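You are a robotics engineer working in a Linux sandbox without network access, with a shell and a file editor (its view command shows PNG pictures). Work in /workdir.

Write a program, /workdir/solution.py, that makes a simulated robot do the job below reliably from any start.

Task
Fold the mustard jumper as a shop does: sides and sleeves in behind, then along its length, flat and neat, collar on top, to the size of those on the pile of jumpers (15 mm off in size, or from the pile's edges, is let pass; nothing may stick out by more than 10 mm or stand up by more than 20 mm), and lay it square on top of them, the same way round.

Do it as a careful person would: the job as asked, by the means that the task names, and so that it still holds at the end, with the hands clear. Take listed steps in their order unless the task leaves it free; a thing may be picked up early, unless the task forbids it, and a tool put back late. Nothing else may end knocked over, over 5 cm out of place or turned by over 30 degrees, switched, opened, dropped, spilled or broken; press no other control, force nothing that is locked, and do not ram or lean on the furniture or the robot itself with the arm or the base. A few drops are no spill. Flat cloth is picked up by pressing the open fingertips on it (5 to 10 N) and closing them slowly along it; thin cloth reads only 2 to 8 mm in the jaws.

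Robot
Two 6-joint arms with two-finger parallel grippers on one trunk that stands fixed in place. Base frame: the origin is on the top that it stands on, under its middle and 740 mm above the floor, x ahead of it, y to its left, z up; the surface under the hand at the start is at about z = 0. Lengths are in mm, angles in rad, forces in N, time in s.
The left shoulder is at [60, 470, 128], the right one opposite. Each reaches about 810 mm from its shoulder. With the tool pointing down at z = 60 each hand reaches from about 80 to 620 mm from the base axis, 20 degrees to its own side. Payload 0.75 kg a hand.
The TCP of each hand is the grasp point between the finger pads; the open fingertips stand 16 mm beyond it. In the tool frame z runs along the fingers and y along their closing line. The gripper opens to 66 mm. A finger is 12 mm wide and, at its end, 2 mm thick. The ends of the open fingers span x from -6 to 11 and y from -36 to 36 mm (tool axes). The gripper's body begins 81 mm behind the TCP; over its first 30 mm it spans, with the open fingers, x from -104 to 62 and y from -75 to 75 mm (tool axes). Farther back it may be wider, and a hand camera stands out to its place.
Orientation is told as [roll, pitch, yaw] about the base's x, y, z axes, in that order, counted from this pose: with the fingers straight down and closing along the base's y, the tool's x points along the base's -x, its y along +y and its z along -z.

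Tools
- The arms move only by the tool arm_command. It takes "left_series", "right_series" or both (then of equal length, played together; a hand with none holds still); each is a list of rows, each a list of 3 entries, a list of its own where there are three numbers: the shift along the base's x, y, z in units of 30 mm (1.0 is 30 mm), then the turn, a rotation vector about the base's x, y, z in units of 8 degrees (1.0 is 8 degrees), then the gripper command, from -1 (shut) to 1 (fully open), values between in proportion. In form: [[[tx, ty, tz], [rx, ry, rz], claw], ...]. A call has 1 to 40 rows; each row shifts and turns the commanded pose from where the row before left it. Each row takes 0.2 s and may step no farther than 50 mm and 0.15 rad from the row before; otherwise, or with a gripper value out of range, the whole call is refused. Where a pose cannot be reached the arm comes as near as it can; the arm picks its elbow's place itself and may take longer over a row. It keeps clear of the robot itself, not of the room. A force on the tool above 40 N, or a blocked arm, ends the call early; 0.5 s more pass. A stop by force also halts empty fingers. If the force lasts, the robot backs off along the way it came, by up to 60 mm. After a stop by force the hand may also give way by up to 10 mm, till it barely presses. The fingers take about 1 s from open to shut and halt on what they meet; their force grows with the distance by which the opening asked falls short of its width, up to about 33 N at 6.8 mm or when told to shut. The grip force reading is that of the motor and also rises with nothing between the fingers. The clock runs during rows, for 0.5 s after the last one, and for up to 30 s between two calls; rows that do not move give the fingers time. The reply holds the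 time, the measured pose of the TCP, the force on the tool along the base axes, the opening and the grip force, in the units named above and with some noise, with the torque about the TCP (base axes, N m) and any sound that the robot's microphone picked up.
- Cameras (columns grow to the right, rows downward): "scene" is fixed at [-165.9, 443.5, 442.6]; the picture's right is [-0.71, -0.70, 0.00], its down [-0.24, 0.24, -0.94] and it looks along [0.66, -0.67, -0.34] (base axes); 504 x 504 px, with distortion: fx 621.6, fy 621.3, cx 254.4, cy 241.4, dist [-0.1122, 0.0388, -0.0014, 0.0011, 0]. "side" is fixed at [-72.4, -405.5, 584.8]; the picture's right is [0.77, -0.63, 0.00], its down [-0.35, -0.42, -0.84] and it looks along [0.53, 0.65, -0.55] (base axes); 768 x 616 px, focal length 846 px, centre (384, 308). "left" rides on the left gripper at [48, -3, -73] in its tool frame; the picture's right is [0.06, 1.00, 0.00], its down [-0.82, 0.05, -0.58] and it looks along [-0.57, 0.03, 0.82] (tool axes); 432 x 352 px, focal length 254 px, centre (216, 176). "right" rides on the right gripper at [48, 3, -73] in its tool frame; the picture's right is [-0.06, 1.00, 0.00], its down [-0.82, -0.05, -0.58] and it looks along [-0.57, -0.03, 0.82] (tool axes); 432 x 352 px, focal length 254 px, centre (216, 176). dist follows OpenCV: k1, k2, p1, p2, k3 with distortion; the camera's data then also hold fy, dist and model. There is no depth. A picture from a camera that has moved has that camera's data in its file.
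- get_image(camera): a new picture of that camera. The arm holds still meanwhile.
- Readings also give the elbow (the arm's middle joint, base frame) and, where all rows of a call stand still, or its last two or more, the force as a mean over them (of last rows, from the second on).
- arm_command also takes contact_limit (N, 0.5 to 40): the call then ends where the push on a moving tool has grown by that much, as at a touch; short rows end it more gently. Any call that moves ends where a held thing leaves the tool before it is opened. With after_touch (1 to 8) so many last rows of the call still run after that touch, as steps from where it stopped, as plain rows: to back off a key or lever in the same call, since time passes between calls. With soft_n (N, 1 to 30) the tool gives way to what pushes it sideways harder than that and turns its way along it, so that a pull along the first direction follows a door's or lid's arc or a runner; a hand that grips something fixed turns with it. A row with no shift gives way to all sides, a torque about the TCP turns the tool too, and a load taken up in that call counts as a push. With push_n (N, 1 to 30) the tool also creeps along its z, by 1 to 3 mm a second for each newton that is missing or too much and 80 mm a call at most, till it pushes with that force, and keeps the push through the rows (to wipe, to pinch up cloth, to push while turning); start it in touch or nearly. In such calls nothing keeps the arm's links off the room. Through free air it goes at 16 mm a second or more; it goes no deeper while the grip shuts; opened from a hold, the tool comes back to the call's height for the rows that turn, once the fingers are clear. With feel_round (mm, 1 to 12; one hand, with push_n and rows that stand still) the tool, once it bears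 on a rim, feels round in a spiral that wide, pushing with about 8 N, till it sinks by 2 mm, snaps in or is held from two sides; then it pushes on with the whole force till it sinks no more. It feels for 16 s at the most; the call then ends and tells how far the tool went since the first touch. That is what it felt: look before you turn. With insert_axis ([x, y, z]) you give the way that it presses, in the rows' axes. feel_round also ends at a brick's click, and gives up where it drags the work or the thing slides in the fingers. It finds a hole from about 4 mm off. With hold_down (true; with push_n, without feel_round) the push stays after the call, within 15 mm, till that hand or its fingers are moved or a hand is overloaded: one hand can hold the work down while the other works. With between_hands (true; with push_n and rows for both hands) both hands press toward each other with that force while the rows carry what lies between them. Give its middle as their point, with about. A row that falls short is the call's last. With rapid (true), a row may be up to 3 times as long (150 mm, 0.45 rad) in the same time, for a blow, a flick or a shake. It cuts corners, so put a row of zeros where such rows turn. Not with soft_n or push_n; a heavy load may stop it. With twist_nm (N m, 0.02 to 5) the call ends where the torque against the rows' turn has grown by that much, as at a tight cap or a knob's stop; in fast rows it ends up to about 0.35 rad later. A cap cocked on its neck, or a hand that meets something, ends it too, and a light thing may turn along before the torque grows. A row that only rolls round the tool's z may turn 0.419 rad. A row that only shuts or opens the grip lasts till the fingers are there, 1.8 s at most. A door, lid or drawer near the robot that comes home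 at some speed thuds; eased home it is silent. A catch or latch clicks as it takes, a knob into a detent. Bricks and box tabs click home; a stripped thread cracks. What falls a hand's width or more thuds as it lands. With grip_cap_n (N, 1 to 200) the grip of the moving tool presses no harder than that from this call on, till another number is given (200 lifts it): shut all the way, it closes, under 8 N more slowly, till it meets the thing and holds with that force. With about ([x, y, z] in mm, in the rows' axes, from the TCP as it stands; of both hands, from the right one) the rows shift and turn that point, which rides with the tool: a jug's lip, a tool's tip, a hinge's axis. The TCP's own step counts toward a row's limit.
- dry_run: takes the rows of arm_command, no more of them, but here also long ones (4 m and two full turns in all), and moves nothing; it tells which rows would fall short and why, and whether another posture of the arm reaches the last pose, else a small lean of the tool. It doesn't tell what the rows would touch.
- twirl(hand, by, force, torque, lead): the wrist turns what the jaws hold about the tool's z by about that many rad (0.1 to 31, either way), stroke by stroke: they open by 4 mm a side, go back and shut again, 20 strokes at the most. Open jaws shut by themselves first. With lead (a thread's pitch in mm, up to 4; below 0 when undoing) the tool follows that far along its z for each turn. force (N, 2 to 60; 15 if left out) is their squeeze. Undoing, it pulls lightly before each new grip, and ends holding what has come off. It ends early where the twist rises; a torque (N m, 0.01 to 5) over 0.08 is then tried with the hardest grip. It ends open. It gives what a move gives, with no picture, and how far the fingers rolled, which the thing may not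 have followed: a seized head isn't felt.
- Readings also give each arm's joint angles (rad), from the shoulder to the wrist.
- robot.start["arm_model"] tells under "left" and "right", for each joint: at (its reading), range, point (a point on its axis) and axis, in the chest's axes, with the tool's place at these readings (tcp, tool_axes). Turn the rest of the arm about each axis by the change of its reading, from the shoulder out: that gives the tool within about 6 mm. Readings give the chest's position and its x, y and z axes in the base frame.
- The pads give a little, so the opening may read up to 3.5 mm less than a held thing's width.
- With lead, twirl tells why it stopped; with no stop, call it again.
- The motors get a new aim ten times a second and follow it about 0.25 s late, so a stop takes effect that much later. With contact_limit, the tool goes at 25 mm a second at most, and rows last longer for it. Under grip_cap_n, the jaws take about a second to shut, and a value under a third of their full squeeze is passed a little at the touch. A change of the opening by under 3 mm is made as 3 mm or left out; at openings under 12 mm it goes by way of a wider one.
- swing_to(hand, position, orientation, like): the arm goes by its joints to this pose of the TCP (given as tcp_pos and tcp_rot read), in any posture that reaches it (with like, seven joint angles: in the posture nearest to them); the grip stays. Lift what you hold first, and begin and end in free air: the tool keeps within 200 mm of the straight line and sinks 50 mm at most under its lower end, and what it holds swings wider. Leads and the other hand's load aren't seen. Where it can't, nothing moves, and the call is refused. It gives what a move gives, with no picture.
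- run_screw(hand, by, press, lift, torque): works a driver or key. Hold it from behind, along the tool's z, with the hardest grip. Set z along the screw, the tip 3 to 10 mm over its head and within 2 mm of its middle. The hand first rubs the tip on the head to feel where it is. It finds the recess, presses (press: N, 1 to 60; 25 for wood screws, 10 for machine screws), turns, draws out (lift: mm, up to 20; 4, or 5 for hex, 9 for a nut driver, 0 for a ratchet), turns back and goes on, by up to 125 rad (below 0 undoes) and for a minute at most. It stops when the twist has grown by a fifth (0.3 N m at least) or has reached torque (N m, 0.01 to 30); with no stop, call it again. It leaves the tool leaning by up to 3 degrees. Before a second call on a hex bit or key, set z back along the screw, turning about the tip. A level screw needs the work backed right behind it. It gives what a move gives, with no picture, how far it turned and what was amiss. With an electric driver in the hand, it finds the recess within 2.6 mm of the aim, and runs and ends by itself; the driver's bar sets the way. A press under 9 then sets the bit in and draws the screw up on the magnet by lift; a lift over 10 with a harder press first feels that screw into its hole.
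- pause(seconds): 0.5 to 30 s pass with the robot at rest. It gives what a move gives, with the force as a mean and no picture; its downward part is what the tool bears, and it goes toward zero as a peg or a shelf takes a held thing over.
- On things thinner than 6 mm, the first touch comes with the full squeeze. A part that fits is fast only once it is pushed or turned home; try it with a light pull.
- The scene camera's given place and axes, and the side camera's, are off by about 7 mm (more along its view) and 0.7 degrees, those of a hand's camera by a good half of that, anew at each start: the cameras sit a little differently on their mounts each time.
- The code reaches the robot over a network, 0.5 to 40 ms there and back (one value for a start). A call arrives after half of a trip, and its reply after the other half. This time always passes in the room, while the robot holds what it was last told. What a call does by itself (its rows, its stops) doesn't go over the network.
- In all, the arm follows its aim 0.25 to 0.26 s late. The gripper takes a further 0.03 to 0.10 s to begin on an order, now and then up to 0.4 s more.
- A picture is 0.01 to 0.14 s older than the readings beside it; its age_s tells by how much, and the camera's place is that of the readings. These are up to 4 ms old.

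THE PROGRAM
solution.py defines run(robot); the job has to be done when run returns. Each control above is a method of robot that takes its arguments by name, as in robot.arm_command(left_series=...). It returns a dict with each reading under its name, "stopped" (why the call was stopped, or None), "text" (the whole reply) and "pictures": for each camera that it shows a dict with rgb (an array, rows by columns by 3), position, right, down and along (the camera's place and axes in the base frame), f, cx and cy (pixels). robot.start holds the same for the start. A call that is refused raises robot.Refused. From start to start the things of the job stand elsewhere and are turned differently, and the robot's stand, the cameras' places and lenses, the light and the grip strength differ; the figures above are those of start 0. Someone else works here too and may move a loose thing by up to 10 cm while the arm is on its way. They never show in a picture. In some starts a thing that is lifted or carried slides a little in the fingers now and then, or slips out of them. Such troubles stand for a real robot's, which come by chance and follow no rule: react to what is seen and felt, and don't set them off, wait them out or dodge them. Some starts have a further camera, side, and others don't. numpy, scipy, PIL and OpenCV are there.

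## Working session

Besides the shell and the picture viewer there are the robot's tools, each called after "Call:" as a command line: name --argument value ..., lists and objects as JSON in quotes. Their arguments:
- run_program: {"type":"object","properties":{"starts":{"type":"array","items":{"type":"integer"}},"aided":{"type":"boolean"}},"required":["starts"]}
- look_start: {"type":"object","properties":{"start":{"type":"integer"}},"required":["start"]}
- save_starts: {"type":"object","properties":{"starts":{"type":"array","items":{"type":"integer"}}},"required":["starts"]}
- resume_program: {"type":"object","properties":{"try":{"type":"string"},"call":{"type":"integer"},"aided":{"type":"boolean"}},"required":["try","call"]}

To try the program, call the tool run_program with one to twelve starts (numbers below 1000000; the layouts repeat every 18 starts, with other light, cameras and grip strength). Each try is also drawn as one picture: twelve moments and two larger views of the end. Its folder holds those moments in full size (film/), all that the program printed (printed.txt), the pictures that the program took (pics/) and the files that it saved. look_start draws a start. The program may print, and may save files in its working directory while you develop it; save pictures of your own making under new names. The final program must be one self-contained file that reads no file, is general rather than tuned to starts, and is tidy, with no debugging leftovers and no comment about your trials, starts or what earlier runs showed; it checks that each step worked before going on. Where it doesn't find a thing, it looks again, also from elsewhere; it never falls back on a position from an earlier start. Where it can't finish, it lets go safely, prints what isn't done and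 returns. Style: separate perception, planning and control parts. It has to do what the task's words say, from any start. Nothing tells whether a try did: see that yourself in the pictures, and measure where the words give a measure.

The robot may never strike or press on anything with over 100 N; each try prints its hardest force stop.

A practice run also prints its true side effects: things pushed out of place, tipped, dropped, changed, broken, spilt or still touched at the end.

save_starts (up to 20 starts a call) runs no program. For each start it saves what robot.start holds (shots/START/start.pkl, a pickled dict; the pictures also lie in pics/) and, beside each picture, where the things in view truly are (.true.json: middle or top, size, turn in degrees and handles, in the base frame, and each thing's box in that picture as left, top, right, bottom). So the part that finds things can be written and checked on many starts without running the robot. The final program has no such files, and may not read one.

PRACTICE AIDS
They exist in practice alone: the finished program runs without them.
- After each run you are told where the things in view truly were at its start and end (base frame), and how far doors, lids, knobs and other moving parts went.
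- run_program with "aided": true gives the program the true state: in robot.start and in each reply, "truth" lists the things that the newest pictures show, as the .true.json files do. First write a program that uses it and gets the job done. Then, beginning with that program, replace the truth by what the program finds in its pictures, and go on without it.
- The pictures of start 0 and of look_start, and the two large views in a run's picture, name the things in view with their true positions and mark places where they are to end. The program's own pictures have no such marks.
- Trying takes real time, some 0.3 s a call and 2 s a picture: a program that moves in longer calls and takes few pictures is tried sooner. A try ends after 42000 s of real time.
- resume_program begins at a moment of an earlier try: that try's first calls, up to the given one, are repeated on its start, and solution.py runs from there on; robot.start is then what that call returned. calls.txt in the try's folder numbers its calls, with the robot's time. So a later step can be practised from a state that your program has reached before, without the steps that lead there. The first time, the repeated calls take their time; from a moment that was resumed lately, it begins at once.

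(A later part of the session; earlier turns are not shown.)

```bash
cd /workdir/dev; cat src/e_job.py
```

```text
# ---------------------------------------------------------------------------------------------
# The job
# ---------------------------------------------------------------------------------------------

TRIES = 4
PINCH_FORCE, DRAG_FORCE, PILE_FORCE = 6, 5, 14
PACKET_HEIGHT = 12
PILE_GUESSES = ((390, 520), (390, 340), (300, 620), (470, 600))


class Job:
    def __init__(self, robot):
        self.hands = Hands(robot)
        self.frame = None           # the jumper's: at the neck, later in the packet's middle
        self.shape = None           # its outline, as long as nothing has touched it
        self.sleeves_out = [1, -1]
        self.open_sides = [1, -1]
        self.packet = None
        self.pile = self.pile_hue = self.pile_top = self.size = None
        self.home = None            # where the pile stood, once it has been moved
        self.loaded = False
        self.flaws = []

    def steps(self):
        return [("find the jumper", self.calibrate),
                ("measure the pile", self.measure_pile),
                ("fold the left sleeve", lambda: self.fold_sleeve(1)),
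                ("fold the right sleeve", lambda: self.fold_sleeve(-1)),
                ("fold the first side", self.fold_side),
                ("fold the second side", self.fold_side),
                ("fold it along its length", self.fold_length),
                ("turn the packet", self.turn_packet),
                ("bring the pile nearer", self.fetch_pile),
                ("lay the packet on the pile", self.lay_on_pile),
                ("square it on the pile", self.square_on_pile)]

    def persist(self, step):
        """Run a step; after a setback, let go, look afresh and run it again."""
        for tries_left in reversed(range(TRIES)):
            try:
                return step()
            except Setback as setback:
                self.shape = None
                self.free_hands()
                if not tries_left:
                    raise Unfinished(str(setback)) from None

    def free_hands(self):
        for _ in range(TRIES):
            low = [hand for hand in HANDS if self.hands.aim[hand][2] < CLEAR_HEIGHT
                   or self.hands.opening[hand] < FULL_OPENING]
            try:
                if low:
                    self.hands.let_go(low, FULL_OPENING)
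                return
            except Setback:
                continue

    # Looking

    def survey(self, centre, half_widths, stagger, z):
        """The jumper's whole outline; if need be, look again from elsewhere."""
        for wider in (0, 50, 130):
            self.hands.travel({hand: survey_pose(arm, centre, half_widths[SIDE[hand]] + wider,
                                                 stagger)
                               for hand, arm in self.hands.arms.items()}, hold=1)
            shape, seen = mustard_shape([self.hands.look(hand) for hand in HANDS], centre.origin, z)
            if seen > 0.9:
                return shape
            if shape:
                centre = Frame(*shape.centroid, centre.heading)
        raise Setback("the jumper is not wholly in view")

    def look_at_jumper(self):
        if self.shape:
            return
        half_widths = {side: 330 if side in self.sleeves_out else 170 if side in self.open_sides
                       else 130 for side in (1, -1)}
        shape = self.survey(self.frame.moved(180), half_widths, 70, 4 if self.open_sides else 8)
        if self.open_sides:
            self.frame, miss = align(shape, landmarks(self.open_sides), self.frame)
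            if miss > 8:
                raise Setback("the jumper does not lie flat")
        else:
            strip = fit_box(lambda z: shape.points, Box(self.frame, 0, 0, 0)).frame
            self.frame = strip.moved(shape.along(strip, 0)[1] - BODY_LENGTH)
        self.shape = shape

    def look_at_packet(self):
        if not self.shape:
            upright = replace(self.frame, heading=0)
            self.shape = self.survey(upright, {1: 130, -1: 130}, 25, PACKET_HEIGHT)
            self.packet = fit_box(lambda z: self.shape.points, Box(self.frame, 0, 0, 0))
            self.frame = self.packet.frame

    def look_down(self, frame, z, offsets, half_size=135):
        views = []
        for wish in overhead_poses(self.hands.arms["left"], frame, z, offsets, half_size):
            self.hands.travel({"left": wish}, hold=1)
            views.append(self.hands.look("left"))
        return views

    def find_pile(self):
        for place in PILE_GUESSES:
            view, = self.look_down(Frame(*place, 0), 450, [-40], 200)
            centre, hue = pile_patch(view, 60)
            if centre is not None:
                self.pile_hue = hue
                box = top_box([view], [view.of_hue(hue)], Box(Frame(*centre, 0), 0, 0, 60))
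                if box:
                    return box
        raise Setback("the pile is not in view")

    def look_at_pile(self, offsets=(0,)):
        """The top of the pile, seen from right above it."""
        guess = self.pile or self.find_pile()
        for _ in range(3):
            views = self.look_down(guess.frame, guess.height + 315, offsets)
            masks = [view.mustard if self.loaded else view.of_hue(self.pile_hue) for view in views]
            box = top_box(views, masks, guess)
            if box and box.frame.is_near(guess.frame, 35, 45) and min(box.length, box.width) > 120:
                return box, views
            if not box and self.loaded:
                break
            guess = replace(guess, frame=(box or self.find_pile()).frame)
        raise Setback("the top of the pile is not in view")

    def approach(self, ways, mask_of, shape, z):
        """Hover over the ways' starts and make sure that the thing is still there."""
        self.hands.travel({hand: raised(way[0], way[0][2] + HOVER) for hand, way in ways.items()},
                          hold=1)
        for hand, way in ways.items():
            view = self.hands.look(hand)
            if mismatch(view, mask_of(view), shape, z, way[0][:2]) > 0.1:
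                raise Setback("the work is no longer where it was seen")

    # Handling

    def stand_aside(self, hand, middle_y):
        self.hands.travel({hand: aside_pose(hand, middle_y)})

    def carry(self, plan):
        self.approach(plan.ways, lambda view: view.mustard, self.shape, 8)
        self.shape = None
        self.hands.carry(plan, PINCH_FORCE)

    def drag(self, ways, goal):
        self.approach(ways, lambda view: view.mustard, self.shape, 8)
        self.shape = None
        self.hands.drag(ways, DRAG_FORCE)
        self.frame = goal

    def bring_to(self, goal, y_tolerance):
        for _ in range(3):
            self.look_at_jumper()
            if (abs(self.frame.x - goal.x) < 28 and abs(self.frame.y - goal.y) < y_tolerance
                    and abs(self.frame.heading - goal.heading) < 7):
                return
            self.drag(*pull(self.shape, self.frame, goal))
        self.look_at_jumper()

    # Steps

    def calibrate(self):
        """Find the flat jumper, and learn the arms' errors from its known outline."""
        for centre in (Frame(350, -40, 0), Frame(260, -40, 0), Frame(430, -100, 0)):
            self.hands.travel({hand: survey_pose(arm, centre, 310, 60)
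                               for hand, arm in self.hands.arms.items()}, hold=1)
            views = [self.hands.look(hand) for hand in HANDS]
            shape, _ = mustard_shape(views, centre.origin, FLAT_HEIGHT, carve=False)
            if shape:
                break
        else:
            raise Setback("no mustard jumper is in view")
        frame, _ = align(shape, CUT.points, Frame(*(shape.centroid - CUT.centroid), 0))
        for goals in calibration_poses(frame.world((180, 0))):
            self.hands.travel(goals, hold=1)
            views += [self.hands.look(hand) for hand in HANDS]
        errors, self.frame = calibrate(self.hands.arms, views, frame)
        for hand, arm in self.hands.arms.items():
            arm.correct(errors[hand])

    def measure_pile(self):
        self.pile = None
        self.pile, views = self.look_at_pile((-100, 25))
        if collar_turn(views[-1], self.pile) != 0:
            raise Setback("the pile's collar does not face the robot")
        self.size = np.array([self.pile.length, self.pile.width]) + PILE_RIM
        self.pile_top = self.pile.height + 13

    def fold_sleeve(self, side):
        self.look_at_jumper()
        if overhang(self.shape, self.frame, side) > FOLDED_SLEEVE_REACH:
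            self.stand_aside(HAND_ON[-side], self.frame.y)
            self.carry(sleeve_fold(self.shape, self.frame, side))
            self.look_at_jumper()
        if overhang(self.shape, self.frame, side) > FOLDED_SLEEVE_REACH:
            raise Setback("the sleeve still lies out")
        self.sleeves_out.remove(side)

    def fold_side(self):
        """The side that lies nearer to the middle of the table goes first."""
        self.look_at_jumper()
        side = min(self.open_sides, key=lambda side: side * (self.frame.y - 8))
        self.bring_to(Frame(WORK_X, -side * 30, 0), 32)
        width = self.size[1] - STRIP_SPREAD

        def crease_at(u):
            if -side in self.open_sides:
                return width / 2
            return width + (side * self.shape.across(self.frame, u)).min()

        self.carry(side_fold(self.shape, self.frame, side, crease_at))
        self.open_sides.remove(side)
        try:
            self.persist(self.look_at_jumper)
            if np.ptp(self.shape.across(self.frame, 250)) > 265 - 50 * (not self.open_sides):
                raise Setback("the side did not stay folded")
        except Setback:
            self.open_sides.append(side)
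            raise

    def fold_length(self):
        self.bring_to(Frame(WORK_X, 0, 0), 60)
        neck = self.frame
        self.carry(length_fold(self.shape, neck, self.size[0]))
        self.frame = neck.moved(85, turn=-180)
        self.persist(self.look_at_packet)
        if self.packet.length > 0.75 * BODY_LENGTH:
            self.frame = neck
            raise Setback("the hem did not stay on the collar")

    def turn_packet(self):
        goal = Frame(*PARKING, loading_place(self.pile.frame).heading - 10)
        for _ in range(4):
            self.look_at_packet()
            if self.frame.is_near(goal, 40, 22):
                return
            self.drag(*turning_stroke(self.frame, goal))
        raise Setback("the packet does not follow the hands")

    def fetch_pile(self):
        self.stand_aside("right", 0)
        for _ in range(3):
            self.pile, _ = self.look_at_pile()
            start = self.pile.frame
            goal = loading_place(self.home or start)
            if start.is_near(goal, 25, 12):
                return
            ways = gliding(start, goal, {"left": ((0, 0), 0, 0)}, self.pile_top)
            self.approach(ways, lambda view: view.of_hue(self.pile_hue), self.pile,
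                          self.pile.height)
            self.home = self.home or start
            self.hands.drag(ways, PILE_FORCE)
            self.pile = replace(self.pile, frame=goal)
        raise Setback("the pile does not follow the hand")

    def lay_on_pile(self):
        self.shape = None
        self.fetch_pile()
        self.turn_packet()
        self.carry(transfer(self.shape, self.packet, self.pile.frame, self.pile_top))
        self.loaded = True

    def square_on_pile(self):
        self.stand_aside("right", 100)
        below = self.pile.frame
        self.pile = replace(self.pile, height=self.pile_top + 15)
        for _ in range(3):
            laid, _ = self.look_at_pile((-100, 25))
            if laid.frame.is_near(below, 7, 4):
                return
            ways = gliding(laid.frame, below, side_by_side(0, 0, 55), self.pile_top + 28)
            self.hands.travel({hand: raised(way[0], way[0][2] + HOVER)
                               for hand, way in ways.items()})
            self.hands.drag(ways, 3)
            self.stand_aside("right", 100)
        self.flaws.append("the jumper may not lie square on the pile")

    def return_pile(self):
        self.stand_aside("right", 0)
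        for _ in range(5):
            self.pile = replace(self.pile, frame=self.look_at_pile()[0].frame)
            if self.pile.frame.is_near(self.home, 25, 15):
                return
            way, reached = pile_push(self.pile.frame, self.home, self.size[1] / 2 + 16)
            self.hands.shove("left", way)
            self.pile = replace(self.pile, frame=reached)
        raise Setback("the pile does not go back to its place")

    def clear_hands(self):
        self.hands.travel({hand: aside_pose(hand, 0) for hand in HANDS})

    def run(self):
        steps = self.steps()
        for index, (name, step) in enumerate(steps):
            if not self.attempt(name, step):
                self.flaws += [f"not begun: {later}" for later, _ in steps[index + 1:]]
                break
        if self.home:
            self.attempt("put the pile back", self.return_pile)
        self.attempt("clear the hands", self.clear_hands)
        print("\n".join(self.flaws) or "The jumper lies folded on the pile.")

    def attempt(self, name, step):
        try:
            self.persist(step)
        except Unfinished as reason:
            self.flaws.append(f"could not {name}: {reason}")
            return False
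        return True


def run(robot):
    Job(robot).run()
```

```bash
cd /workdir/dev; cat src/b_perception.py; cat wrap.py; cat sheet.py
```

```text
# ---------------------------------------------------------------------------------------------
# Perception
# ---------------------------------------------------------------------------------------------

# The cut of the jumper lying flat: u from the back of the neck to the hem, v to the left.
HALF_CUT = np.array([(1, 0), (-1, 22), (-12, 49), (2, 64), (36, 150), (50, 177), (70, 208),
                     (85, 231), (120, 267), (155, 302), (200, 343), (247, 384), (284, 353),
                     (266, 319), (158, 155), (168, 153), (243, 153), (330, 136), (367, 133)], float)
CUT = Shape(densified(np.vstack([HALF_CUT, (HALF_CUT * [1, -1])[:0:-1]]), 4))
ARMPIT = np.array([158.0, 157.0])
BODY_LENGTH = 367
FLAT_HEIGHT = 2


def disc(diameter):
    return cv2.getStructuringElement(cv2.MORPH_ELLIPSE, (diameter, diameter))


class View:
    """A hand camera's picture, sorted by colour, and the place that it was taken from."""
    ZOOM = 2

    def __init__(self, picture, arm):
        self.arm, self.joints = arm, arm.joints
        self.focal = self.ZOOM * np.array([picture["f"], picture.get("fy") or picture["f"]])
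        self.centre = self.ZOOM * np.array([picture["cx"], picture["cy"]]) - 0.5
        self.read_position = np.array(picture["position"], float)
        self.read_axes = np.array([picture[key] for key in ("right", "down", "along")]).T
        self.mount = arm.read_axes
        self.correct(arm.errors)
        rgb = cv2.resize(picture["rgb"], None, fx=self.ZOOM, fy=self.ZOOM,
                         interpolation=cv2.INTER_CUBIC)
        if picture.get("dist") is not None:
            lens = np.vstack([np.c_[np.diag(self.focal), self.centre], [0, 0, 1]])
            rgb = cv2.undistort(rgb, lens, np.array(picture["dist"], float))
        hue, saturation, value = cv2.split(cv2.cvtColor(rgb, cv2.COLOR_RGB2HSV))
        yellowish = (hue > 12) & (hue < 34)
        self.hue, self.value = hue.astype(int), value
        self.mustard = yellowish & (saturation > 120) & (value > 60)
        self.coloured = ~yellowish & (saturation > 100) & (value > 35)
        self.table = (saturation < 60) & (value > 100)
        dark = ((value < 80) & ~self.coloured).astype(np.uint8)
        self.hidden = cv2.dilate(cv2.morphologyEx(dark, cv2.MORPH_OPEN, disc(11)), disc(15)) > 0
        self.hidden[:5] = self.hidden[-5:] = self.hidden[:, :5] = self.hidden[:, -5:] = True

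    def correct(self, errors):
        position = self.read_position + self.mount @ errors[9:12]
        axes = rotation(self.mount @ errors[12:]) @ self.read_axes
        self.position, self.axes = self.arm.truly(position, axes, self.joints, errors)

    def of_hue(self, hue):
        return self.coloured & (np.abs(wrapped(self.hue - hue, 180)) < 14)

    def cast(self, pixels, z):
        """Where the rays through these pixels come down to this height."""
        rays = np.c_[(pixels - self.centre) / self.focal, np.ones(len(pixels))] @ self.axes.T
        drop = np.maximum(-rays[:, 2:], 0.05)
        return self.position[:2] + rays[:, :2] * (self.position[2] - z) / drop

    def from_above(self, layer, grid, z):
        """A layer of the picture at the grid's places; zero where it is not in view."""
        ahead = (np.dstack([grid, np.full(grid.shape[:2], z)]) - self.position) @ self.axes
        pixels = self.centre + self.focal * ahead[..., :2] / np.maximum(ahead[..., 2:], 1e-3)
        pixels = np.clip(pixels, -10, 1e4).astype(np.float32)
        return cv2.remap(layer.astype(np.uint8), pixels[..., 0], pixels[..., 1], cv2.INTER_NEAREST)

    def edge(self, mask):
        """The pixels at which the mask's large patches are seen to end."""
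        contours = cv2.findContours(mask.astype(np.uint8), cv2.RETR_EXTERNAL,
                                    cv2.CHAIN_APPROX_NONE)[0]
        pixels = np.vstack([c[:, 0] for c in contours if cv2.contourArea(c) > 3000]
                           + [np.zeros((0, 2), int)])
        return pixels[~self.hidden[pixels[:, 1], pixels[:, 0]]][::5].astype(float)


def table_grid(centre, reach, step=1.0):
    steps = np.arange(-reach, reach, step)
    return centre + np.stack(np.meshgrid(steps, steps, indexing="ij"), -1)


def mustard_shape(views, centre, z, carve=True):
    """The jumper's outline from above, and the share of it that is seen to end there."""
    grid = table_grid(centre, 520)
    cloth = np.any([v.from_above(v.mustard & ~v.hidden, grid, z) for v in views], axis=0)
    clear = np.any([v.from_above(~v.mustard & ~v.hidden, grid, z) for v in views], axis=0)
    mask = (cloth & ~clear if carve else cloth).astype(np.uint8)
    mask = cv2.morphologyEx(cv2.morphologyEx(mask, cv2.MORPH_CLOSE, disc(7)), cv2.MORPH_OPEN,
                            disc(5))
    contours = cv2.findContours(mask, cv2.RETR_EXTERNAL, cv2.CHAIN_APPROX_NONE)[0]
    largest = max(contours, key=cv2.contourArea, default=None)
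    if largest is None or cv2.contourArea(largest) < 8000:
        return None, 0.0
    columns, rows = largest[:, 0].T
    seen = cv2.dilate(clear.astype(np.uint8), disc(7))[rows, columns].mean()
    return Shape(grid[rows, columns]), seen


def landmarks(open_sides):
    """The points of the cut that stay on the outline while these sides are not folded."""
    u, v = CUT.points.T
    ends = (u < 30) | (u > 360)
    body = ends | ((u > 250) & (np.abs(v) < 160))
    return CUT.points[(np.isin(np.sign(v), open_sides) & body) | (ends & (np.abs(v) < 62))]


def overhang(shape, frame, side):
    """How far the outline reaches out from the centre line."""
    return (side * frame.local(shape.points)[:, 1]).max()


def align(shape, marks, guess):
    """The frame near the guess that puts the marks on the outline, and their usual miss."""
    shifts = table_grid(np.zeros(2), 128, 8).reshape(-1, 1, 2)
    choices = []
    for turn in range(-30, 31, 5):
        frame = guess.moved(turn=turn)
        frame = Frame(*(frame.origin + guess.world(marks.mean(0)) - frame.world(marks.mean(0))),
                      frame.heading)
        misses = np.abs(shape.distance(frame.world(marks[::2]) + shifts))
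        cost = np.minimum(misses, 25).mean(axis=1)
        choices.append((cost.min(), *(frame.origin + shifts[cost.argmin(), 0]), frame.heading))
    fit = least_squares(lambda x: shape.distance(Frame(*x).world(marks)), min(choices)[1:],
                        loss="cauchy", f_scale=3, x_scale=[1, 1, 0.3])
    return Frame(*fit.x), np.median(np.abs(fit.fun))


def calibrate(arms, views, frame):
    """Both arms' errors and the flat jumper's frame, from its outline in many views."""
    edges = [(view, view.edge(view.mustard)) for view in views]
    edges = [(view, pixels[np.abs(CUT.distance(frame.local(view.cast(pixels, FLAT_HEIGHT)))) < 90])
             for view, pixels in edges]
    edges = [(view, pixels) for view, pixels in edges if len(pixels) > 30]

    def errors_in(x):
        return dict(zip(HANDS, x[3:].reshape(2, -1) * ERROR_SIZES))

    def misses(x):
        errors, place, result = errors_in(x), Frame(*x[:3]), []
        for view, pixels in edges:
            view.correct(errors[view.arm.hand])
            points = view.cast(pixels, FLAT_HEIGHT)
            ranges = np.hypot(np.linalg.norm(points - view.position[:2], axis=1), view.position[2])
            result.append(CUT.distance(place.local(points)) * 250 / ranges)
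        return result

    if any(sum(view.arm is arm for view, _ in edges) < 4 for arm in arms.values()):
        raise Setback("the jumper is in too few pictures")
    x = np.r_[frame.x, frame.y, frame.heading, np.zeros(2 * len(ERROR_SIZES))]
    for loss, scale in (("soft_l1", 8), ("soft_l1", 1.5), ("cauchy", 1.5)):
        x = least_squares(lambda x: np.concatenate(misses(x) + [x[3:]]), x, loss=loss,
                          f_scale=scale, max_nfev=12).x
    if max(np.median(np.abs(miss)) for miss in misses(x)) > 3:
        raise Setback("the pictures of the jumper do not agree")
    return errors_in(x), Frame(*x[:3])


def fit_box(points_at, guess, free_height=False):
    """The rectangle through an outline; points_at gives the outline for a supposed height."""
    def box_of(x):
        return Box(Frame(*x[:3]), x[3], x[4], x[5] if free_height else guess.height)

    points = points_at(guess.height)
    if len(points) < 60:
        return None
    centre, _, angle = cv2.minAreaRect(points.astype(np.float32))
    frame = Frame(*centre, guess.frame.heading + wrapped(angle - guess.frame.heading, 90))
    x = start = np.r_[frame.x, frame.y, frame.heading, np.ptp(frame.local(points), axis=0) - 10,
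                      [guess.height] * free_height]

    def misses(x):
        box = box_of(x)
        return np.r_[box.distance(points_at(box.height)), 0.2 * (x - start)]

    for scale in (6, 2):
        x = least_squares(misses, x, loss="soft_l1", f_scale=scale).x
    return box_of(x)


def pile_patch(view, z):
    """The middle and the hue of the coloured patch of a pile's size that lies on the table."""
    step = 2.0
    grid = table_grid(view.position[:2], 450, step)
    coloured = view.from_above(view.coloured & ~view.hidden, grid, z)
    coloured = cv2.morphologyEx(coloured, cv2.MORPH_OPEN, disc(7))
    table = view.from_above(view.table & ~view.hidden, grid, z) > 0
    visible = view.from_above(~view.hidden & ~view.mustard, grid, z) > 0
    count, labels = cv2.connectedComponents(coloured)
    choices = []
    for label in range(1, count):
        patch = (labels == label).astype(np.uint8)
        ring = (cv2.dilate(patch, disc(21)) > cv2.dilate(patch, disc(9))) & visible
        area = patch.sum() * step ** 2
        if 90 ** 2 < area < 290 ** 2 and ring.any() and table[ring].mean() > 0.5:
            hues = view.from_above(view.hue, grid, z)[patch > 0]
            choices.append((area, *grid[patch > 0].mean(axis=0), np.bincount(hues).argmax()))
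    if not choices:
        return None, None
    _, x, y, hue = max(choices)
    return np.array([x, y]), hue


def top_box(views, masks, guess):
    """The rectangle of the masked top of the pile; several views also give its height."""
    edges = []
    for view, mask in zip(views, masks):
        mask = cv2.morphologyEx(mask.astype(np.uint8), cv2.MORPH_OPEN, disc(5))
        pixels = view.edge(mask)
        near = np.linalg.norm(view.cast(pixels, guess.height) - guess.frame.origin, axis=1) < 170
        edges.append((view, pixels[near]))
    return fit_box(lambda z: np.vstack([view.cast(pixels, z) for view, pixels in edges]), guess,
                   free_height=len(views) > 1)


def collar_turn(view, box):
    """The turn that puts the collar at the near end of the box, found by its ribs and seams."""
    detail = cv2.absdiff(cv2.GaussianBlur(view.value, (0, 0), 2),
                         cv2.GaussianBlur(view.value, (0, 0), 6))
    detail[cv2.dilate(view.hidden.astype(np.uint8), disc(25)) > 0] = 0
    patch = table_grid(np.array([-box.length / 2 + 45, 0]), 28)
    marks = {turn: view.from_above(detail, box.frame.moved(turn=turn).world(patch),
                                   box.height + 10).mean() for turn in (0, 90, 180, -90)}
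    return max(marks, key=lambda turn: marks[turn] * (1.5 if turn == 0 else 1))


def mismatch(view, mask, shape, z, around):
    """The share of the mask near this place that clearly contradicts the shape."""
    grid = table_grid(around, 110, 2)
    steep = np.linalg.norm(grid - view.position[:2], axis=-1) < 1.3 * view.position[2]
    distance = shape.distance(grid)
    telling = steep & (np.abs(distance) > 14) & (view.from_above(~view.hidden, grid, z) > 0)
    wrong = (view.from_above(mask, grid, z) > 0) != (distance < 0)
    return wrong[telling].mean() if telling.any() else 0.0


"""Development wrapper: logging, snapshots and checkpoints round fold.Job."""
import os,sys,time,pickle,traceback,shutil,numpy as np
import fold as F
np.set_printoptions(linewidth=220,suppress=True,precision=1)
S=dict(n=0,calls=0,t=0,truth=None,snap=True,step='')
def log(*a): print(*a,file=S['log'],flush=True)
def fr(f): return f'({f.x:.0f},{f.y:.0f},{f.heading:.1f})'
def bx(b): return f'{fr(b.frame)} {b.length:.0f}x{b.width:.0f} h{b.height:.0f}'
class Proxy:
    def __init__(s,robot): s.r=robot; s.start=robot.start; s.Refused=robot.Refused
    def arm_command(s,**k):
        S['calls']+=1; r=s.r.arm_command(**k); S['t']=r['t']
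        for l in r['text'].split('\n'):
            if l and not l.startswith(('t:','left_','right_','chest','left joints','right joints','stopped in','stops so far','truth')): log('   TEXT',l[:200])
        return r
    def get_image(s,camera):
        S['calls']+=1; r=s.r.get_image(camera=camera); S['truth']=r.get('truth'); S['pic']=r['pictures'][camera]; return r
def dump(tag,**d):
    if S['snap']: pickle.dump(dict(d,truth=S['truth']),open(f"{S['n']:03d}_{tag}.pkl",'wb')); S['n']+=1
def snap(robot,tag,cams=('side',)):
    if not S['snap']: return
    for c in cams:
        if c not in S['cams']: c='scene'
        robot.get_image(camera=c); dump(f'{tag}_{c}',pic=S['pic'])
def truth():
    o=[]
    for t in S['truth'] or []:
        if 'must' in t['name']: o.append(f"M neck{np.int_(t['neck']).tolist()} c{np.int_(t['centre']).tolist()} top{t['top_z']:.0f}")
        elif 'folded' in t['name']: o.append(f"{t['name'][7]}({t['centre'][0]:.0f},{t['centre'][1]:.0f},{t['yaw']-90:.0f})")
    return ' T:'+' '.join(o) if o else ''
def after(obj,name,fn):
    old=getattr(obj,name)
    def new(*a,**k):
        r=old(*a,**k); fn(r,*a,**k); return r
    setattr(obj,name,new)
def state(H,hs): return ' '.join(f"|{h[0]} {np.int_(a.tips).tolist()} e{np.round(a.tips-H.aim[h][:3]).astype(int).tolist()} F{a.support:.0f} g{a.gap:.1f}" for h in hs for a in [H.arms[h]])
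def patch():
    if S.get('patched'): return
    S['patched']=1
    def looked(v,H,hand):
        p=dict(S['pic']); p.update(position=v.position,right=v.axes[:,0],down=v.axes[:,1],along=v.axes[:,2]); S['last']=S.get('last',[])[-1:]+[p]
        dump(f"{S['step']}_{hand}",pic=p,raw=S['pic'],arm=pickle.dumps(v.arm))
    after(F.Hands,'look',looked)
    after(F.Hands,'press',lambda r,H,g,*a:log('  press',state(H,g)))
    after(F.Hands,'holding',lambda r,H,hs:log('  hold',state(H,hs)))
    after(F.Hands,'shove',lambda r,H,h,w:log('  shoved',w[1].round().tolist(),w[-2].round().tolist()))
    def moved(r,H,ways,step=45,**k):
        if step in(16,18): log('   slid',state(H,ways))
        if step==25 and S['step'] in S.get('snaplaid',()) and H.opening[next(iter(ways))]==0: snap(H.robot,S['step']+'_laid')
    after(F.Hands,'move',moved)
    after(F,'mismatch',lambda r,*a:log(f'  mismatch {r:.3f}') if r>.01 else 0)
    after(F,'calibrate',lambda r,*a:log('  cal',fr(r[1]),*[f"{np.degrees(e[:9])} {e[9:12]}" for e in r[0].values()],truth()))
    after(F,'mustard_shape',lambda r,*a,**k:(log(f'  seen {r[1]:.2f}') if r[1]<.95 else 0))
    after(F,'align',lambda r,*a:log(f'  align {fr(r[0])} miss {r[1]:.1f}',truth()))
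    after(F,'top_box',lambda r,*a:log('  top',r and bx(r),truth()))
    after(F.Job,'survey',lambda r,J,c,hw,st,z:dump(f"{S['step']}_map",pics=S['last'],shape=r.points,z=z))
    def spans(J,us,vs,f):
        def t(fn,x):
            try: return np.round(fn(f,x)).astype(int).tolist()
            except F.Setback: return [0,0]
        log('  across',*[t(J.shape.across,u) for u in us],'along',*[t(J.shape.along,v) for v in vs])
    def lj(r,J):
        if J.shape is not S.get('shape') and len(J.open_sides)<2: log('  frame',fr(J.frame),truth() if not J.open_sides else ''); spans(J,(45,80,130,200,280,345),(-50,0,50),J.frame)
        S['shape']=J.shape
    after(F.Job,'look_at_jumper',lj)
    def lp(r,J):
        if J.shape is not S.get('shape'): log('  packet',bx(J.packet),truth()); spans(J,(-65,0,60),(-70,-48,0,48,70),J.frame)
        S['shape']=J.shape
    after(F.Job,'look_at_packet',lp)
    old=F.Setback.__init__
    def init(s,*a): old(s,*a); log('  SETBACK',*a)
    F.Setback.__init__=init
def variant(): return int(os.getcwd().split('start')[-1].split('_')[0])
NAMES='cal pile sleeveL sleeveR side1 side2 length turn fetch lay square return clear'.split()
def run(robot,ck=None,until=None,snaps=True,hook=None):
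    S['log']=open('log.txt','a'); S['snap']=snaps; patch(); T=time.time(); P=Proxy(robot); S['calls']=0
    if snaps: shutil.copy(F.__file__,'fold_copy.txt')
    if ck:
        J,keep=pickle.load(open(ck,'rb')); S.update(keep); J.hands.robot=P; first=NAMES.index(ck.split('ck_')[-1][:-3])
    else: J=F.Job(P); first=0; S['cams']=list(robot.start['pictures'])
    steps=J.steps()+[('return',J.return_pile),('clear',J.clear_hands)]
    try:
        for name,(text,step) in list(zip(NAMES,steps))[first:]:
            if name==until: break
            if J.flaws and J.flaws[-1].startswith('could not') and name not in('return','clear') or name=='return' and not J.home: continue
            S['step']=name; log(f"== {name} call {S['calls']} t {S['t']:.0f} real {time.time()-T:.0f}")
            if snaps:
                J.hands.robot=None; pickle.dump((J,{k:S[k] for k in('n','calls','cams')}),open(f'ck_{name}.pk','wb')); J.hands.robot=P
            if hook: hook(J,name)
            J.attempt(text,step)
            if name not in('cal','pile','fetch'): snap(P,name+'_end')
        if until and snaps:
            log(f"== {until} call {S['calls']}"); J.hands.robot=None; pickle.dump((J,{k:S[k] for k in('n','calls','cams')}),open(f'ck_{until}.pk','wb')); J.hands.robot=P
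    except Exception: log(traceback.format_exc())
    log('END',J.flaws,f"t {S['t']:.0f} real {time.time()-T:.0f}",truth())
    return J
"""sheet.py RUNS PATTERNS COLS WIDTH -> /tmp/s.png"""
import sys,glob,pickle,cv2,numpy as np,os
from util import project
runs=[]
for r in sys.argv[1].split(','): runs+=sorted(glob.glob(r if r[0]=='/' else f'/workdir/runs/{r}'+('' if 'start' in r else '_*')),key=lambda x:int(x.split('start')[-1]))
pat=sys.argv[2]; cols=int(sys.argv[3]); W=int(sys.argv[4])//cols; H=int(W*float(os.environ.get('A',.85))); ims=[]
def top(pics,lo,hi,z):
    X,Y=np.meshgrid(np.arange(hi[0],lo[0],-1.),np.arange(hi[1],lo[1],-1.),indexing='ij'); col=np.zeros(X.shape+(3,),np.uint8); best=np.full(X.shape,1e9)
    for p in pics:
        uv=np.nan_to_num(project(p,np.stack([X,Y,X*0+z],-1)),nan=-10).astype(np.float32)-.5; c=cv2.remap(p['rgb'],uv[...,0],uv[...,1],cv2.INTER_CUBIC)
        d=np.hypot(X-p['position'][0],Y-p['position'][1])+1000*(cv2.dilate((c.max(2)<45).astype(np.uint8),np.ones((9,9)))>0); k=d<best; best[k]=d[k]; col[k]=c[k]
    col[((X.round()%50==0)&(Y.round()%6==0))|((Y.round()%50==0)&(X.round()%6==0))]=0
    return col
for run in runs:
  fs=[]
  for p in pat.split(','):
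    p,_,k=p.partition('@'); g=sorted(glob.glob(f'{run}/*_{p}.pkl')); fs+=g if not k else g[int(k):][:1] or [None]
  for f in fs:
    if f is None: ims.append(np.zeros((H,W,3),np.uint8)); continue
    d=pickle.load(open(f,'rb'))
    if 'pics' in d:
        C=d['shape']; lo,hi=C.min(0)-20,C.max(0)+20; im=top(d['pics'],lo,hi,d['z']); I=(hi-C[::4]).astype(int); im[I[:,0],I[:,1]]=(0,0,255)
    else:
        im=d['pic']['rgb']
        if not os.environ.get('FULL'):
            h=cv2.cvtColor(im,cv2.COLOR_RGB2HSV); m=((h[...,0]>16)&(h[...,0]<32)&(h[...,1]>150)&(h[...,2]>70)).astype(np.uint8)
            n,l,st,_=cv2.connectedComponentsWithStats(m); k=[i for i in range(1,n) if st[i,4]>.25*st[1:,4].max()]
            if k: x,y,w,hh=cv2.boundingRect(np.isin(l,k).astype(np.uint8)); im=im[max(0,y-25):y+hh+30,max(0,x-25):x+w+25]
    k=min(W/im.shape[1],H/im.shape[0]); im=cv2.resize(im,None,fx=k,fy=k,interpolation=cv2.INTER_AREA if k<1 else cv2.INTER_CUBIC)
    c=np.zeros((H,W,3),np.uint8); c[:im.shape[0],:im.shape[1]]=im[:H,:W]
    cv2.putText(c,run.split('start')[-1]+' '+os.path.basename(f)[:-4],(2,H-4),0,.42,(255,0,255),1); ims.append(c)
while len(ims)%cols: ims.append(np.zeros((H,W,3),np.uint8))
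cv2.imwrite('/tmp/s.png',np.vstack([np.hstack(ims[i:i+cols]) for i in range(0,len(ims),cols)])[:,:,::-1])
```

```bash
cd /workdir; ls runs | tail -30; ls runs/021_start19; grep -h "==" runs/021_start19/log.txt; ls /workdir/dev
```

```text
005_start9
006_start15
006_start6
006_start7
006_start9
007_start0
008_start27
008_start45
008_start63
008_start9
009_start45
010_start9
011_start9
012_start9
013_start9
014_start9
015_start9
016_start9
017_start9
018_start9
019_start9
020_start9
021_start19
021_start23
021_start25
021_start26
021_start27
021_start30
021_start32
021_start34
000_cal_left.pkl
001_cal_right.pkl
002_cal_left.pkl
003_cal_right.pkl
004_cal_left.pkl
005_cal_right.pkl
006_cal_left.pkl
007_cal_right.pkl
008_cal_left.pkl
009_cal_right.pkl
010_cal_left.pkl
011_cal_right.pkl
012_cal_left.pkl
013_cal_right.pkl
014_pile_left.pkl
015_pile_left.pkl
016_pile_left.pkl
017_sleeveL_left.pkl
018_sleeveL_right.pkl
019_sleeveL_map.pkl
020_sleeveL_left.pkl
021_sleeveL_left.pkl
022_sleeveL_right.pkl
023_sleeveL_map.pkl
024_sleeveL_end_side.pkl
025_sleeveR_right.pkl
026_sleeveR_left.pkl
027_sleeveR_right.pkl
028_sleeveR_map.pkl
029_sleeveR_end_side.pkl
030_side1_left.pkl
031_side1_right.pkl
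032_side1_left.pkl
033_side1_right.pkl
034_side1_map.pkl
035_side1_right.pkl
036_side1_left.pkl
037_side1_left.pkl
038_side1_right.pkl
039_side1_map.pkl
040_side1_end_side.pkl
041_side2_left.pkl
042_side2_right.pkl
043_side2_left.pkl
044_side2_right.pkl
045_side2_map.pkl
046_side2_end_side.pkl
047_length_left.pkl
048_length_right.pkl
049_length_left.pkl
050_length_right.pkl
051_length_map.pkl
052_length_end_side.pkl
053_turn_left.pkl
054_turn_right.pkl
055_turn_left.pkl
056_turn_right.pkl
057_turn_map.pkl
058_turn_left.pkl
059_turn_right.pkl
060_turn_left.pkl
061_turn_right.pkl
062_turn_map.pkl
063_turn_end_side.pkl
064_fetch_left.pkl
065_fetch_left.pkl
066_fetch_left.pkl
067_lay_left.pkl
068_lay_left.pkl
069_lay_right.pkl
070_lay_map.pkl
071_lay_left.pkl
072_lay_right.pkl
073_lay_laid_side.pkl
074_lay_end_side.pkl
075_square_left.pkl
076_square_left.pkl
077_square_left.pkl
078_square_left.pkl
079_square_left.pkl
080_square_left.pkl
081_square_end_side.pkl
082_return_left.pkl
083_return_left.pkl
084_return_left.pkl
085_return_end_side.pkl
086_clear_end_side.pkl
calls.txt
ck_cal.pk
ck_clear.pk
ck_fetch.pk
ck_lay.pk
ck_length.pk
ck_pile.pk
ck_return.pk
ck_side1.pk
ck_side2.pk
ck_sleeveL.pk
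ck_sleeveR.pk
ck_square.pk
ck_turn.pk
film
film.png
fold_copy.txt
log.txt
pics
printed.txt
solution.py
== cal call 0 t 0 real 0
== pile call 21 t 19 real 42
== sleeveL call 27 t 31 real 49
== sleeveR call 53 t 60 real 187
== side1 call 73 t 86 real 356
== side2 call 111 t 126 real 647
== length call 131 t 153 real 859
== turn call 150 t 176 real 1194
== fetch call 197 t 220 real 1826
== lay call 223 t 252 real 1869
== square call 248 t 284 real 2216
== return call 325 t 379 real 2833
== clear call 366 t 430 real 3023
__pycache__
armfit.py
build.sh
camerr.py
core.py
fold.py
kin.py
layers.py
layouts.pk
lib0.py
look.py
mock.py
moves.py
outline.py
sheet.py
src
util.py
wrap.py
```

```bash
cd /workdir/dev; A=.95 python3 sheet.py 021 'sleeveL_map@-1,sleeveR_map@-1,side1_map@-1,side2_map@-1' 8 2000
```

```text
(no output)
```

View /tmp/s.png

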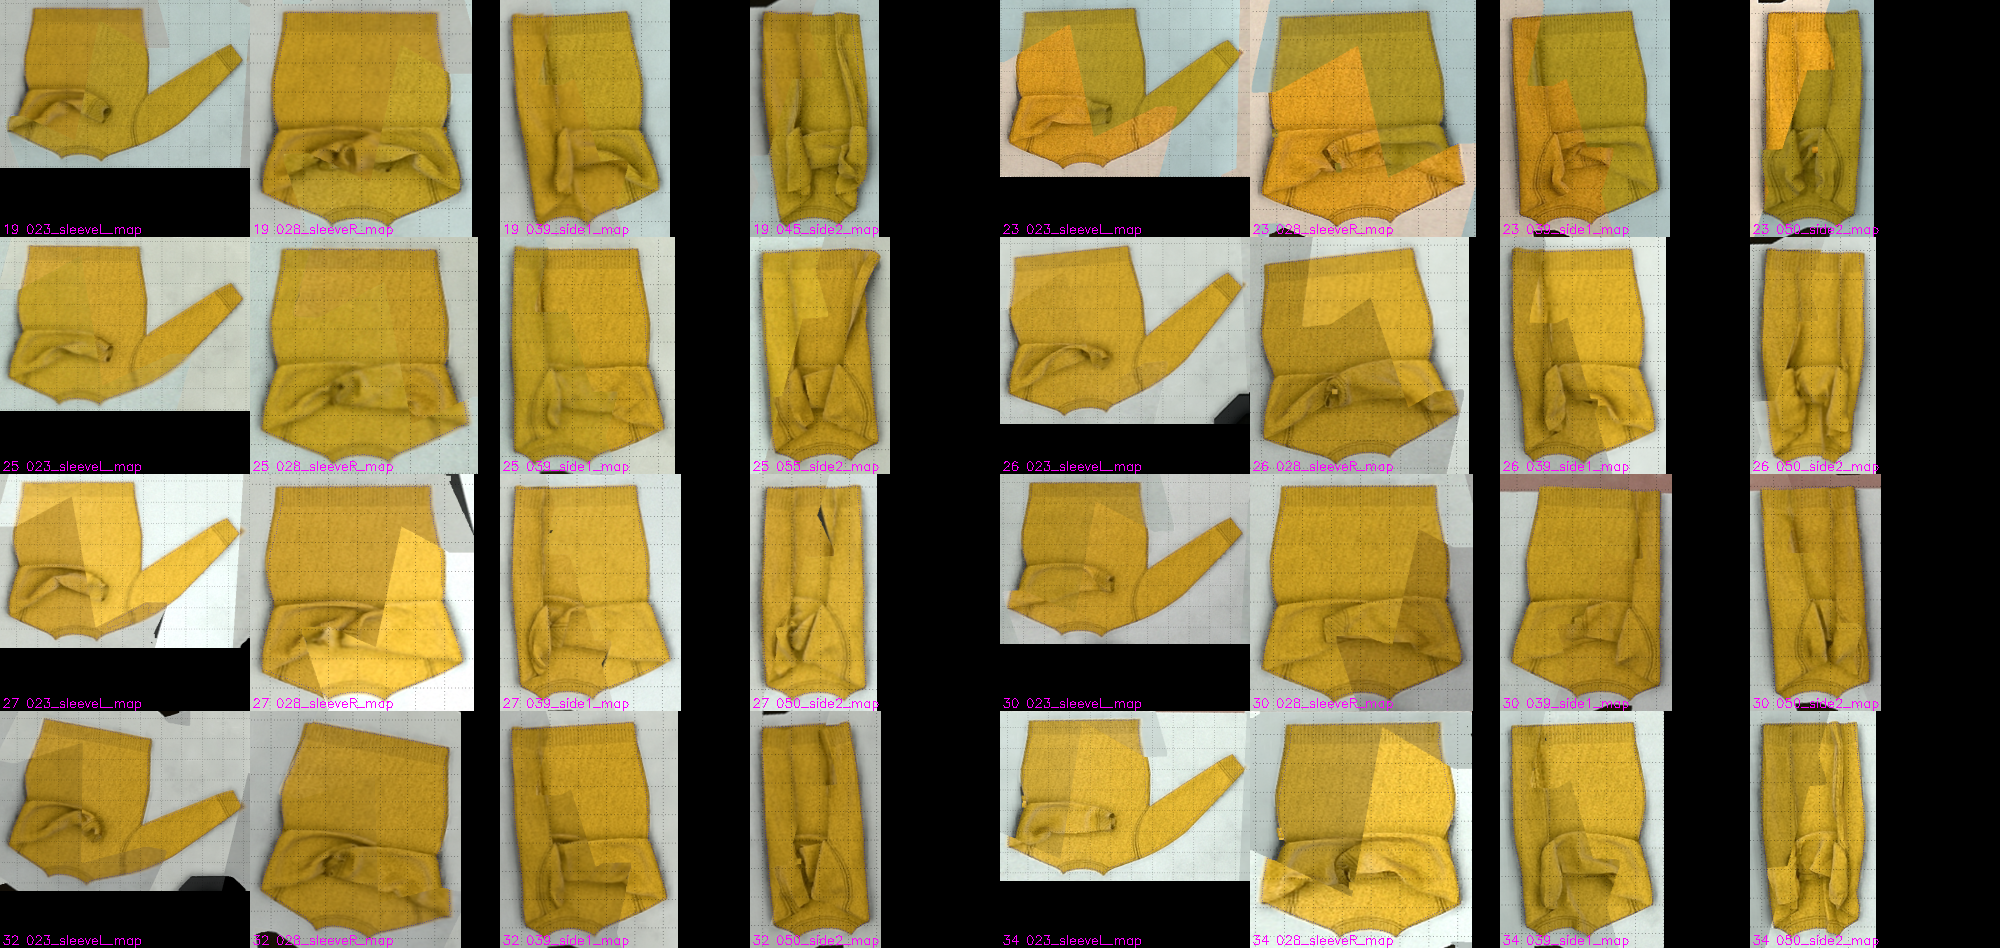

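```bash
cd /workdir; for s in 19 25 30 34; do echo "#### $s"; grep -v "slid\|hold\|TEXT" runs/021_start$s/log.txt | cut -c1-190 | awk '/== side1/,/== turn/'; done
```

```text
#### 19
== side1 call 73 t 86 real 356
  press |l [235, 64, 2] e[-1, -2, 12] F8 g66.0 |r [234, -58, 1] e[0, 5, 15] F8 g66.0
  align (149,-22,2.0) miss 2.5  T:M neck[166, -20, 2] c[322, -15, 6] top35
  press |r [208, 153, 1] e[3, 4, 14] F8 g30.1 |l [472, 114, -3] e[4, -3, 13] F11 g29.9
  align (147,-1,1.2) miss 3.3  T:M neck[168, -21, 2] c[322, -31, 9] top44
  frame (147,-1,1.2) 
  across [-160, 41] [-180, 47] [-164, 54] [-155, 65] [-144, 70] [-136, 72] along [-1, 365] [9, 363] [78, 362]
== side2 call 111 t 126 real 647
  press |l [223, -172, 0] e[5, 0, 6] F7 g29.7 |r [476, -124, 0] e[2, 0, 11] F10 g29.9
  frame (147,-43,5.1)  T:M neck[168, -20, 2] c[323, -26, 11] top48 b(392,544,18) r(389,531,19) g(397,527,16)
  across [-62, 79] [-80, 81] [-86, 85] [-93, 87] [-82, 80] [-77, 79] along [14, 363] [7, 367] [9, 372]
== length call 131 t 153 real 859
  press |l [509, 48, 0] e[3, -4, 14] F6 g31.7 |r [506, -71, 5] e[2, 2, 6] F9 g32.0
  packet (246,-48,-172.8) 164x196 h0  T:M neck[175, -19, 1] c[272, -34, 16] top47
  across [-100, 89] [-97, 100] [-98, 63] along [-84, 88] [-82, 86] [-84, 87] [-79, 84] [-72, 42]
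== turn call 150 t 176 real 1194
#### 25
== side1 call 67 t 89 real 437
  press |l [288, -8, 5] e[2, -3, 16] F11 g66.1 |r [286, -132, 7] e[1, 2, 11] F7 g65.2
  align (149,-42,0.0) miss 2.1  T:M neck[153, -44, 2] c[310, -46, 6] top34
  press |r [208, 124, 4] e[2, 2, 11] F8 g30.4 |l [478, 82, -1] e[5, -3, 11] F11 g29.7
  align (147,-23,-0.4) miss 1.7  T:M neck[151, -35, 2] c[306, -53, 8] top35
  frame (147,-23,-0.4) 
  across [-169, 75] [-182, 76] [-170, 77] [-154, 81] [-146, 79] [-141, 78] along [-5, 366] [4, 365] [-2, 364]
== side2 call 99 t 127 real 711
  press |l [429, 8, 3] e[2, -3, 13] F9 g65.9 |r [238, 15, 11] e[1, 3, 12] F7 g66.1
  align (135,9,3.1) miss 1.4  T:M neck[144, 4, 2] c[299, -7, 7] top34 b(449,564,17) r(446,550,18)
  frame (135,9,3.1) 
  across [-171, 81] [-178, 80] [-168, 86] [-156, 82] [-147, 81] [-134, 78] along [-8, 365] [6, 366] [-2, 365]
  press |l [207, -173, 4] e[0, -4, 17] F12 g29.9 |r [468, -99, 0] e[2, 2, 7] F6 g29.9
  SETBACK a move was stopped: stopped in row 6 (left hand): the held thing left the tool; the commanded pose is now the measured one
  align (134,15,3.6) miss 3.5  T:M neck[144, -9, 2] c[300, -15, 8] top34
  frame (134,15,3.6) 
  across [-178, 64] [-201, 65] [-184, 64] [-160, 65] [-146, 63] [-133, 57] along [2, 366] [3, 368] [9, 370]
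  press |l [216, -177, 3] e[1, -4, 17] F7 g30.2 |r [467, -84, 0] e[1, 2, 17] F15 g29.7
  frame (134,-15,3.5)  T:M neck[143, -14, 2] c[297, -8, 10] top34
  across [-95, 90] [-93, 92] [-91, 92] [-89, 92] [-89, 92] [-114, 90] along [-4, 366] [8, 367] [-4, 367]
== length call 152 t 198 real 1396
  press |l [489, 78, 4] e[2, -3, 22] F11 g32.0 |r [493, -86, 4] e[2, 3, 17] F8 g31.9
  packet (230,-8,-170.5) 166x198 h0  T:M neck[147, -11, 2] c[246, -7, 14] top43
  across [-97, 97] [-98, 102] [-102, 98] along [-86, 88] [-85, 86] [-83, 83] [-84, 83] [-84, 83]
== turn call 172 t 221 real 1611
#### 30
== side1 call 72 t 86 real 349
  press |l [396, 112, 4] e[4, -4, 9] F7 g66.1 |r [396, -9, 6] e[3, 4, 20] F11 g65.7
  align (136,48,-2.2) miss 1.1  T:M neck[137, 47, 2] c[296, 38, 5] top34
  press |l [188, -117, 2] e[1, 1, 10] F9 g30.0 |r [457, -86, 1] e[2, 2, 13] F8 g29.3
  align (136,42,-2.8) miss 1.1  T:M neck[138, 43, 2] c[295, 45, 7] top29
  frame (136,42,-2.8) 
  across [-97, 171] [-95, 167] [-92, 154] [-90, 150] [-85, 144] [-82, 137] along [-11, 365] [1, 367] [-10, 366]
== side2 call 108 t 131 real 646
  press |r [416, -13, 6] e[3, 4, 15] F7 g65.7 |l [225, -10, 9] e[2, -3, 10] F7 g65.4
  align (135,-31,1.2) miss 2.6  T:M neck[142, -26, 2] c[297, -15, 7] top28
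  frame (135,-31,1.2) 
  across [-95, 167] [-92, 176] [-89, 163] [-88, 157] [-86, 148] [-82, 133] along [2, 364] [7, 365] [-4, 366]
  press |r [194, 139, 5] e[2, 2, 13] F11 g30.0 |l [457, 103, 0] e[-1, -1, 10] F9 g30.0
  frame (133,-39,4.5)  T:M neck[137, -20, 2] c[293, -27, 9] top30
  across [-84, 83] [-85, 84] [-84, 83] [-86, 86] [-84, 85] [-83, 82] along [8, 364] [4, 367] [4, 367]
== length call 143 t 177 real 1087
  press |l [488, 53, 3] e[2, -2, 11] F8 g31.9 |r [494, -75, 7] e[3, 1, 14] F7 g32.3
  packet (221,-32,-172.5) 173x173 h0  T:M neck[141, -26, 1] c[238, -29, 14] top39
  across [-86, 87] [-90, 86] [-85, 88] along [-87, 95] [-88, 90] [-88, 84] [-85, 87] [-83, 88]
== turn call 161 t 199 real 1351
#### 34
== side1 call 70 t 85 real 334
  press |l [315, 79, 7] e[0, -4, 15] F10 g66.0 |r [317, -42, 5] e[0, 4, 15] F10 g66.0
  align (153,-25,-0.1) miss 1.4  T:M neck[161, -24, 2] c[319, -20, 6] top32
  press |r [210, 142, 6] e[0, 3, 13] F8 g30.0 |l [478, 98, 0] e[1, -1, 11] F16 g29.8
  align (152,-16,0.7) miss 2.5  T:M neck[167, -30, 2] c[319, -33, 9] top42
  frame (152,-16,0.7) 
  across [-165, 60] [-164, 63] [-152, 70] [-151, 78] [-146, 80] [-137, 79] along [-7, 366] [5, 364] [6, 363]
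== side2 call 104 t 127 real 689
  press |l [433, 8, 4] e[2, -2, 14] F10 g66.0 |r [242, 11, 12] e[2, 3, 13] F8 g66.0
  align (133,11,3.8) miss 1.3  T:M neck[156, 10, 2] c[309, 5, 8] top38
  frame (133,11,3.8) 
  across [-151, 75] [-168, 74] [-159, 79] [-158, 79] [-148, 78] [-134, 75] along [2, 367] [17, 366] [9, 366]
  press |l [203, -145, 8] e[-2, -2, 9] F6 g30.0 |r [467, -92, 0] e[2, 3, 11] F14 g29.8
  frame (135,6,1.8)  T:M neck[153, 7, 2] c[306, 14, 10] top38
  across [-76, 77] [-75, 80] [-85, 83] [-89, 87] [-85, 83] [-79, 82] along [7, 366] [13, 367] [1, 369]
== length call 137 t 167 real 1157
  press |l [496, 80, 5] e[3, -2, 18] F11 g32.2 |r [497, -43, 4] e[3, 4, 11] F14 g32.4
  packet (240,10,-179.4) 171x176 h0  T:M neck[162, 18, 2] c[261, 14, 15] top43
  across [-91, 91] [-88, 89] [-80, 84] along [-86, 86] [-86, 91] [-87, 83] [-85, 89] [-86, 88]
== turn call 156 t 190 real 1422
```

```bash
cd /workdir/dev; A=.75 python3 sheet.py 021_start19,021_start25,021_start30,021_start34 'sleeveR_end_*,side1_end_*,side2_end_*,length_end_*' 4 1800
```

```text
(no output)
```

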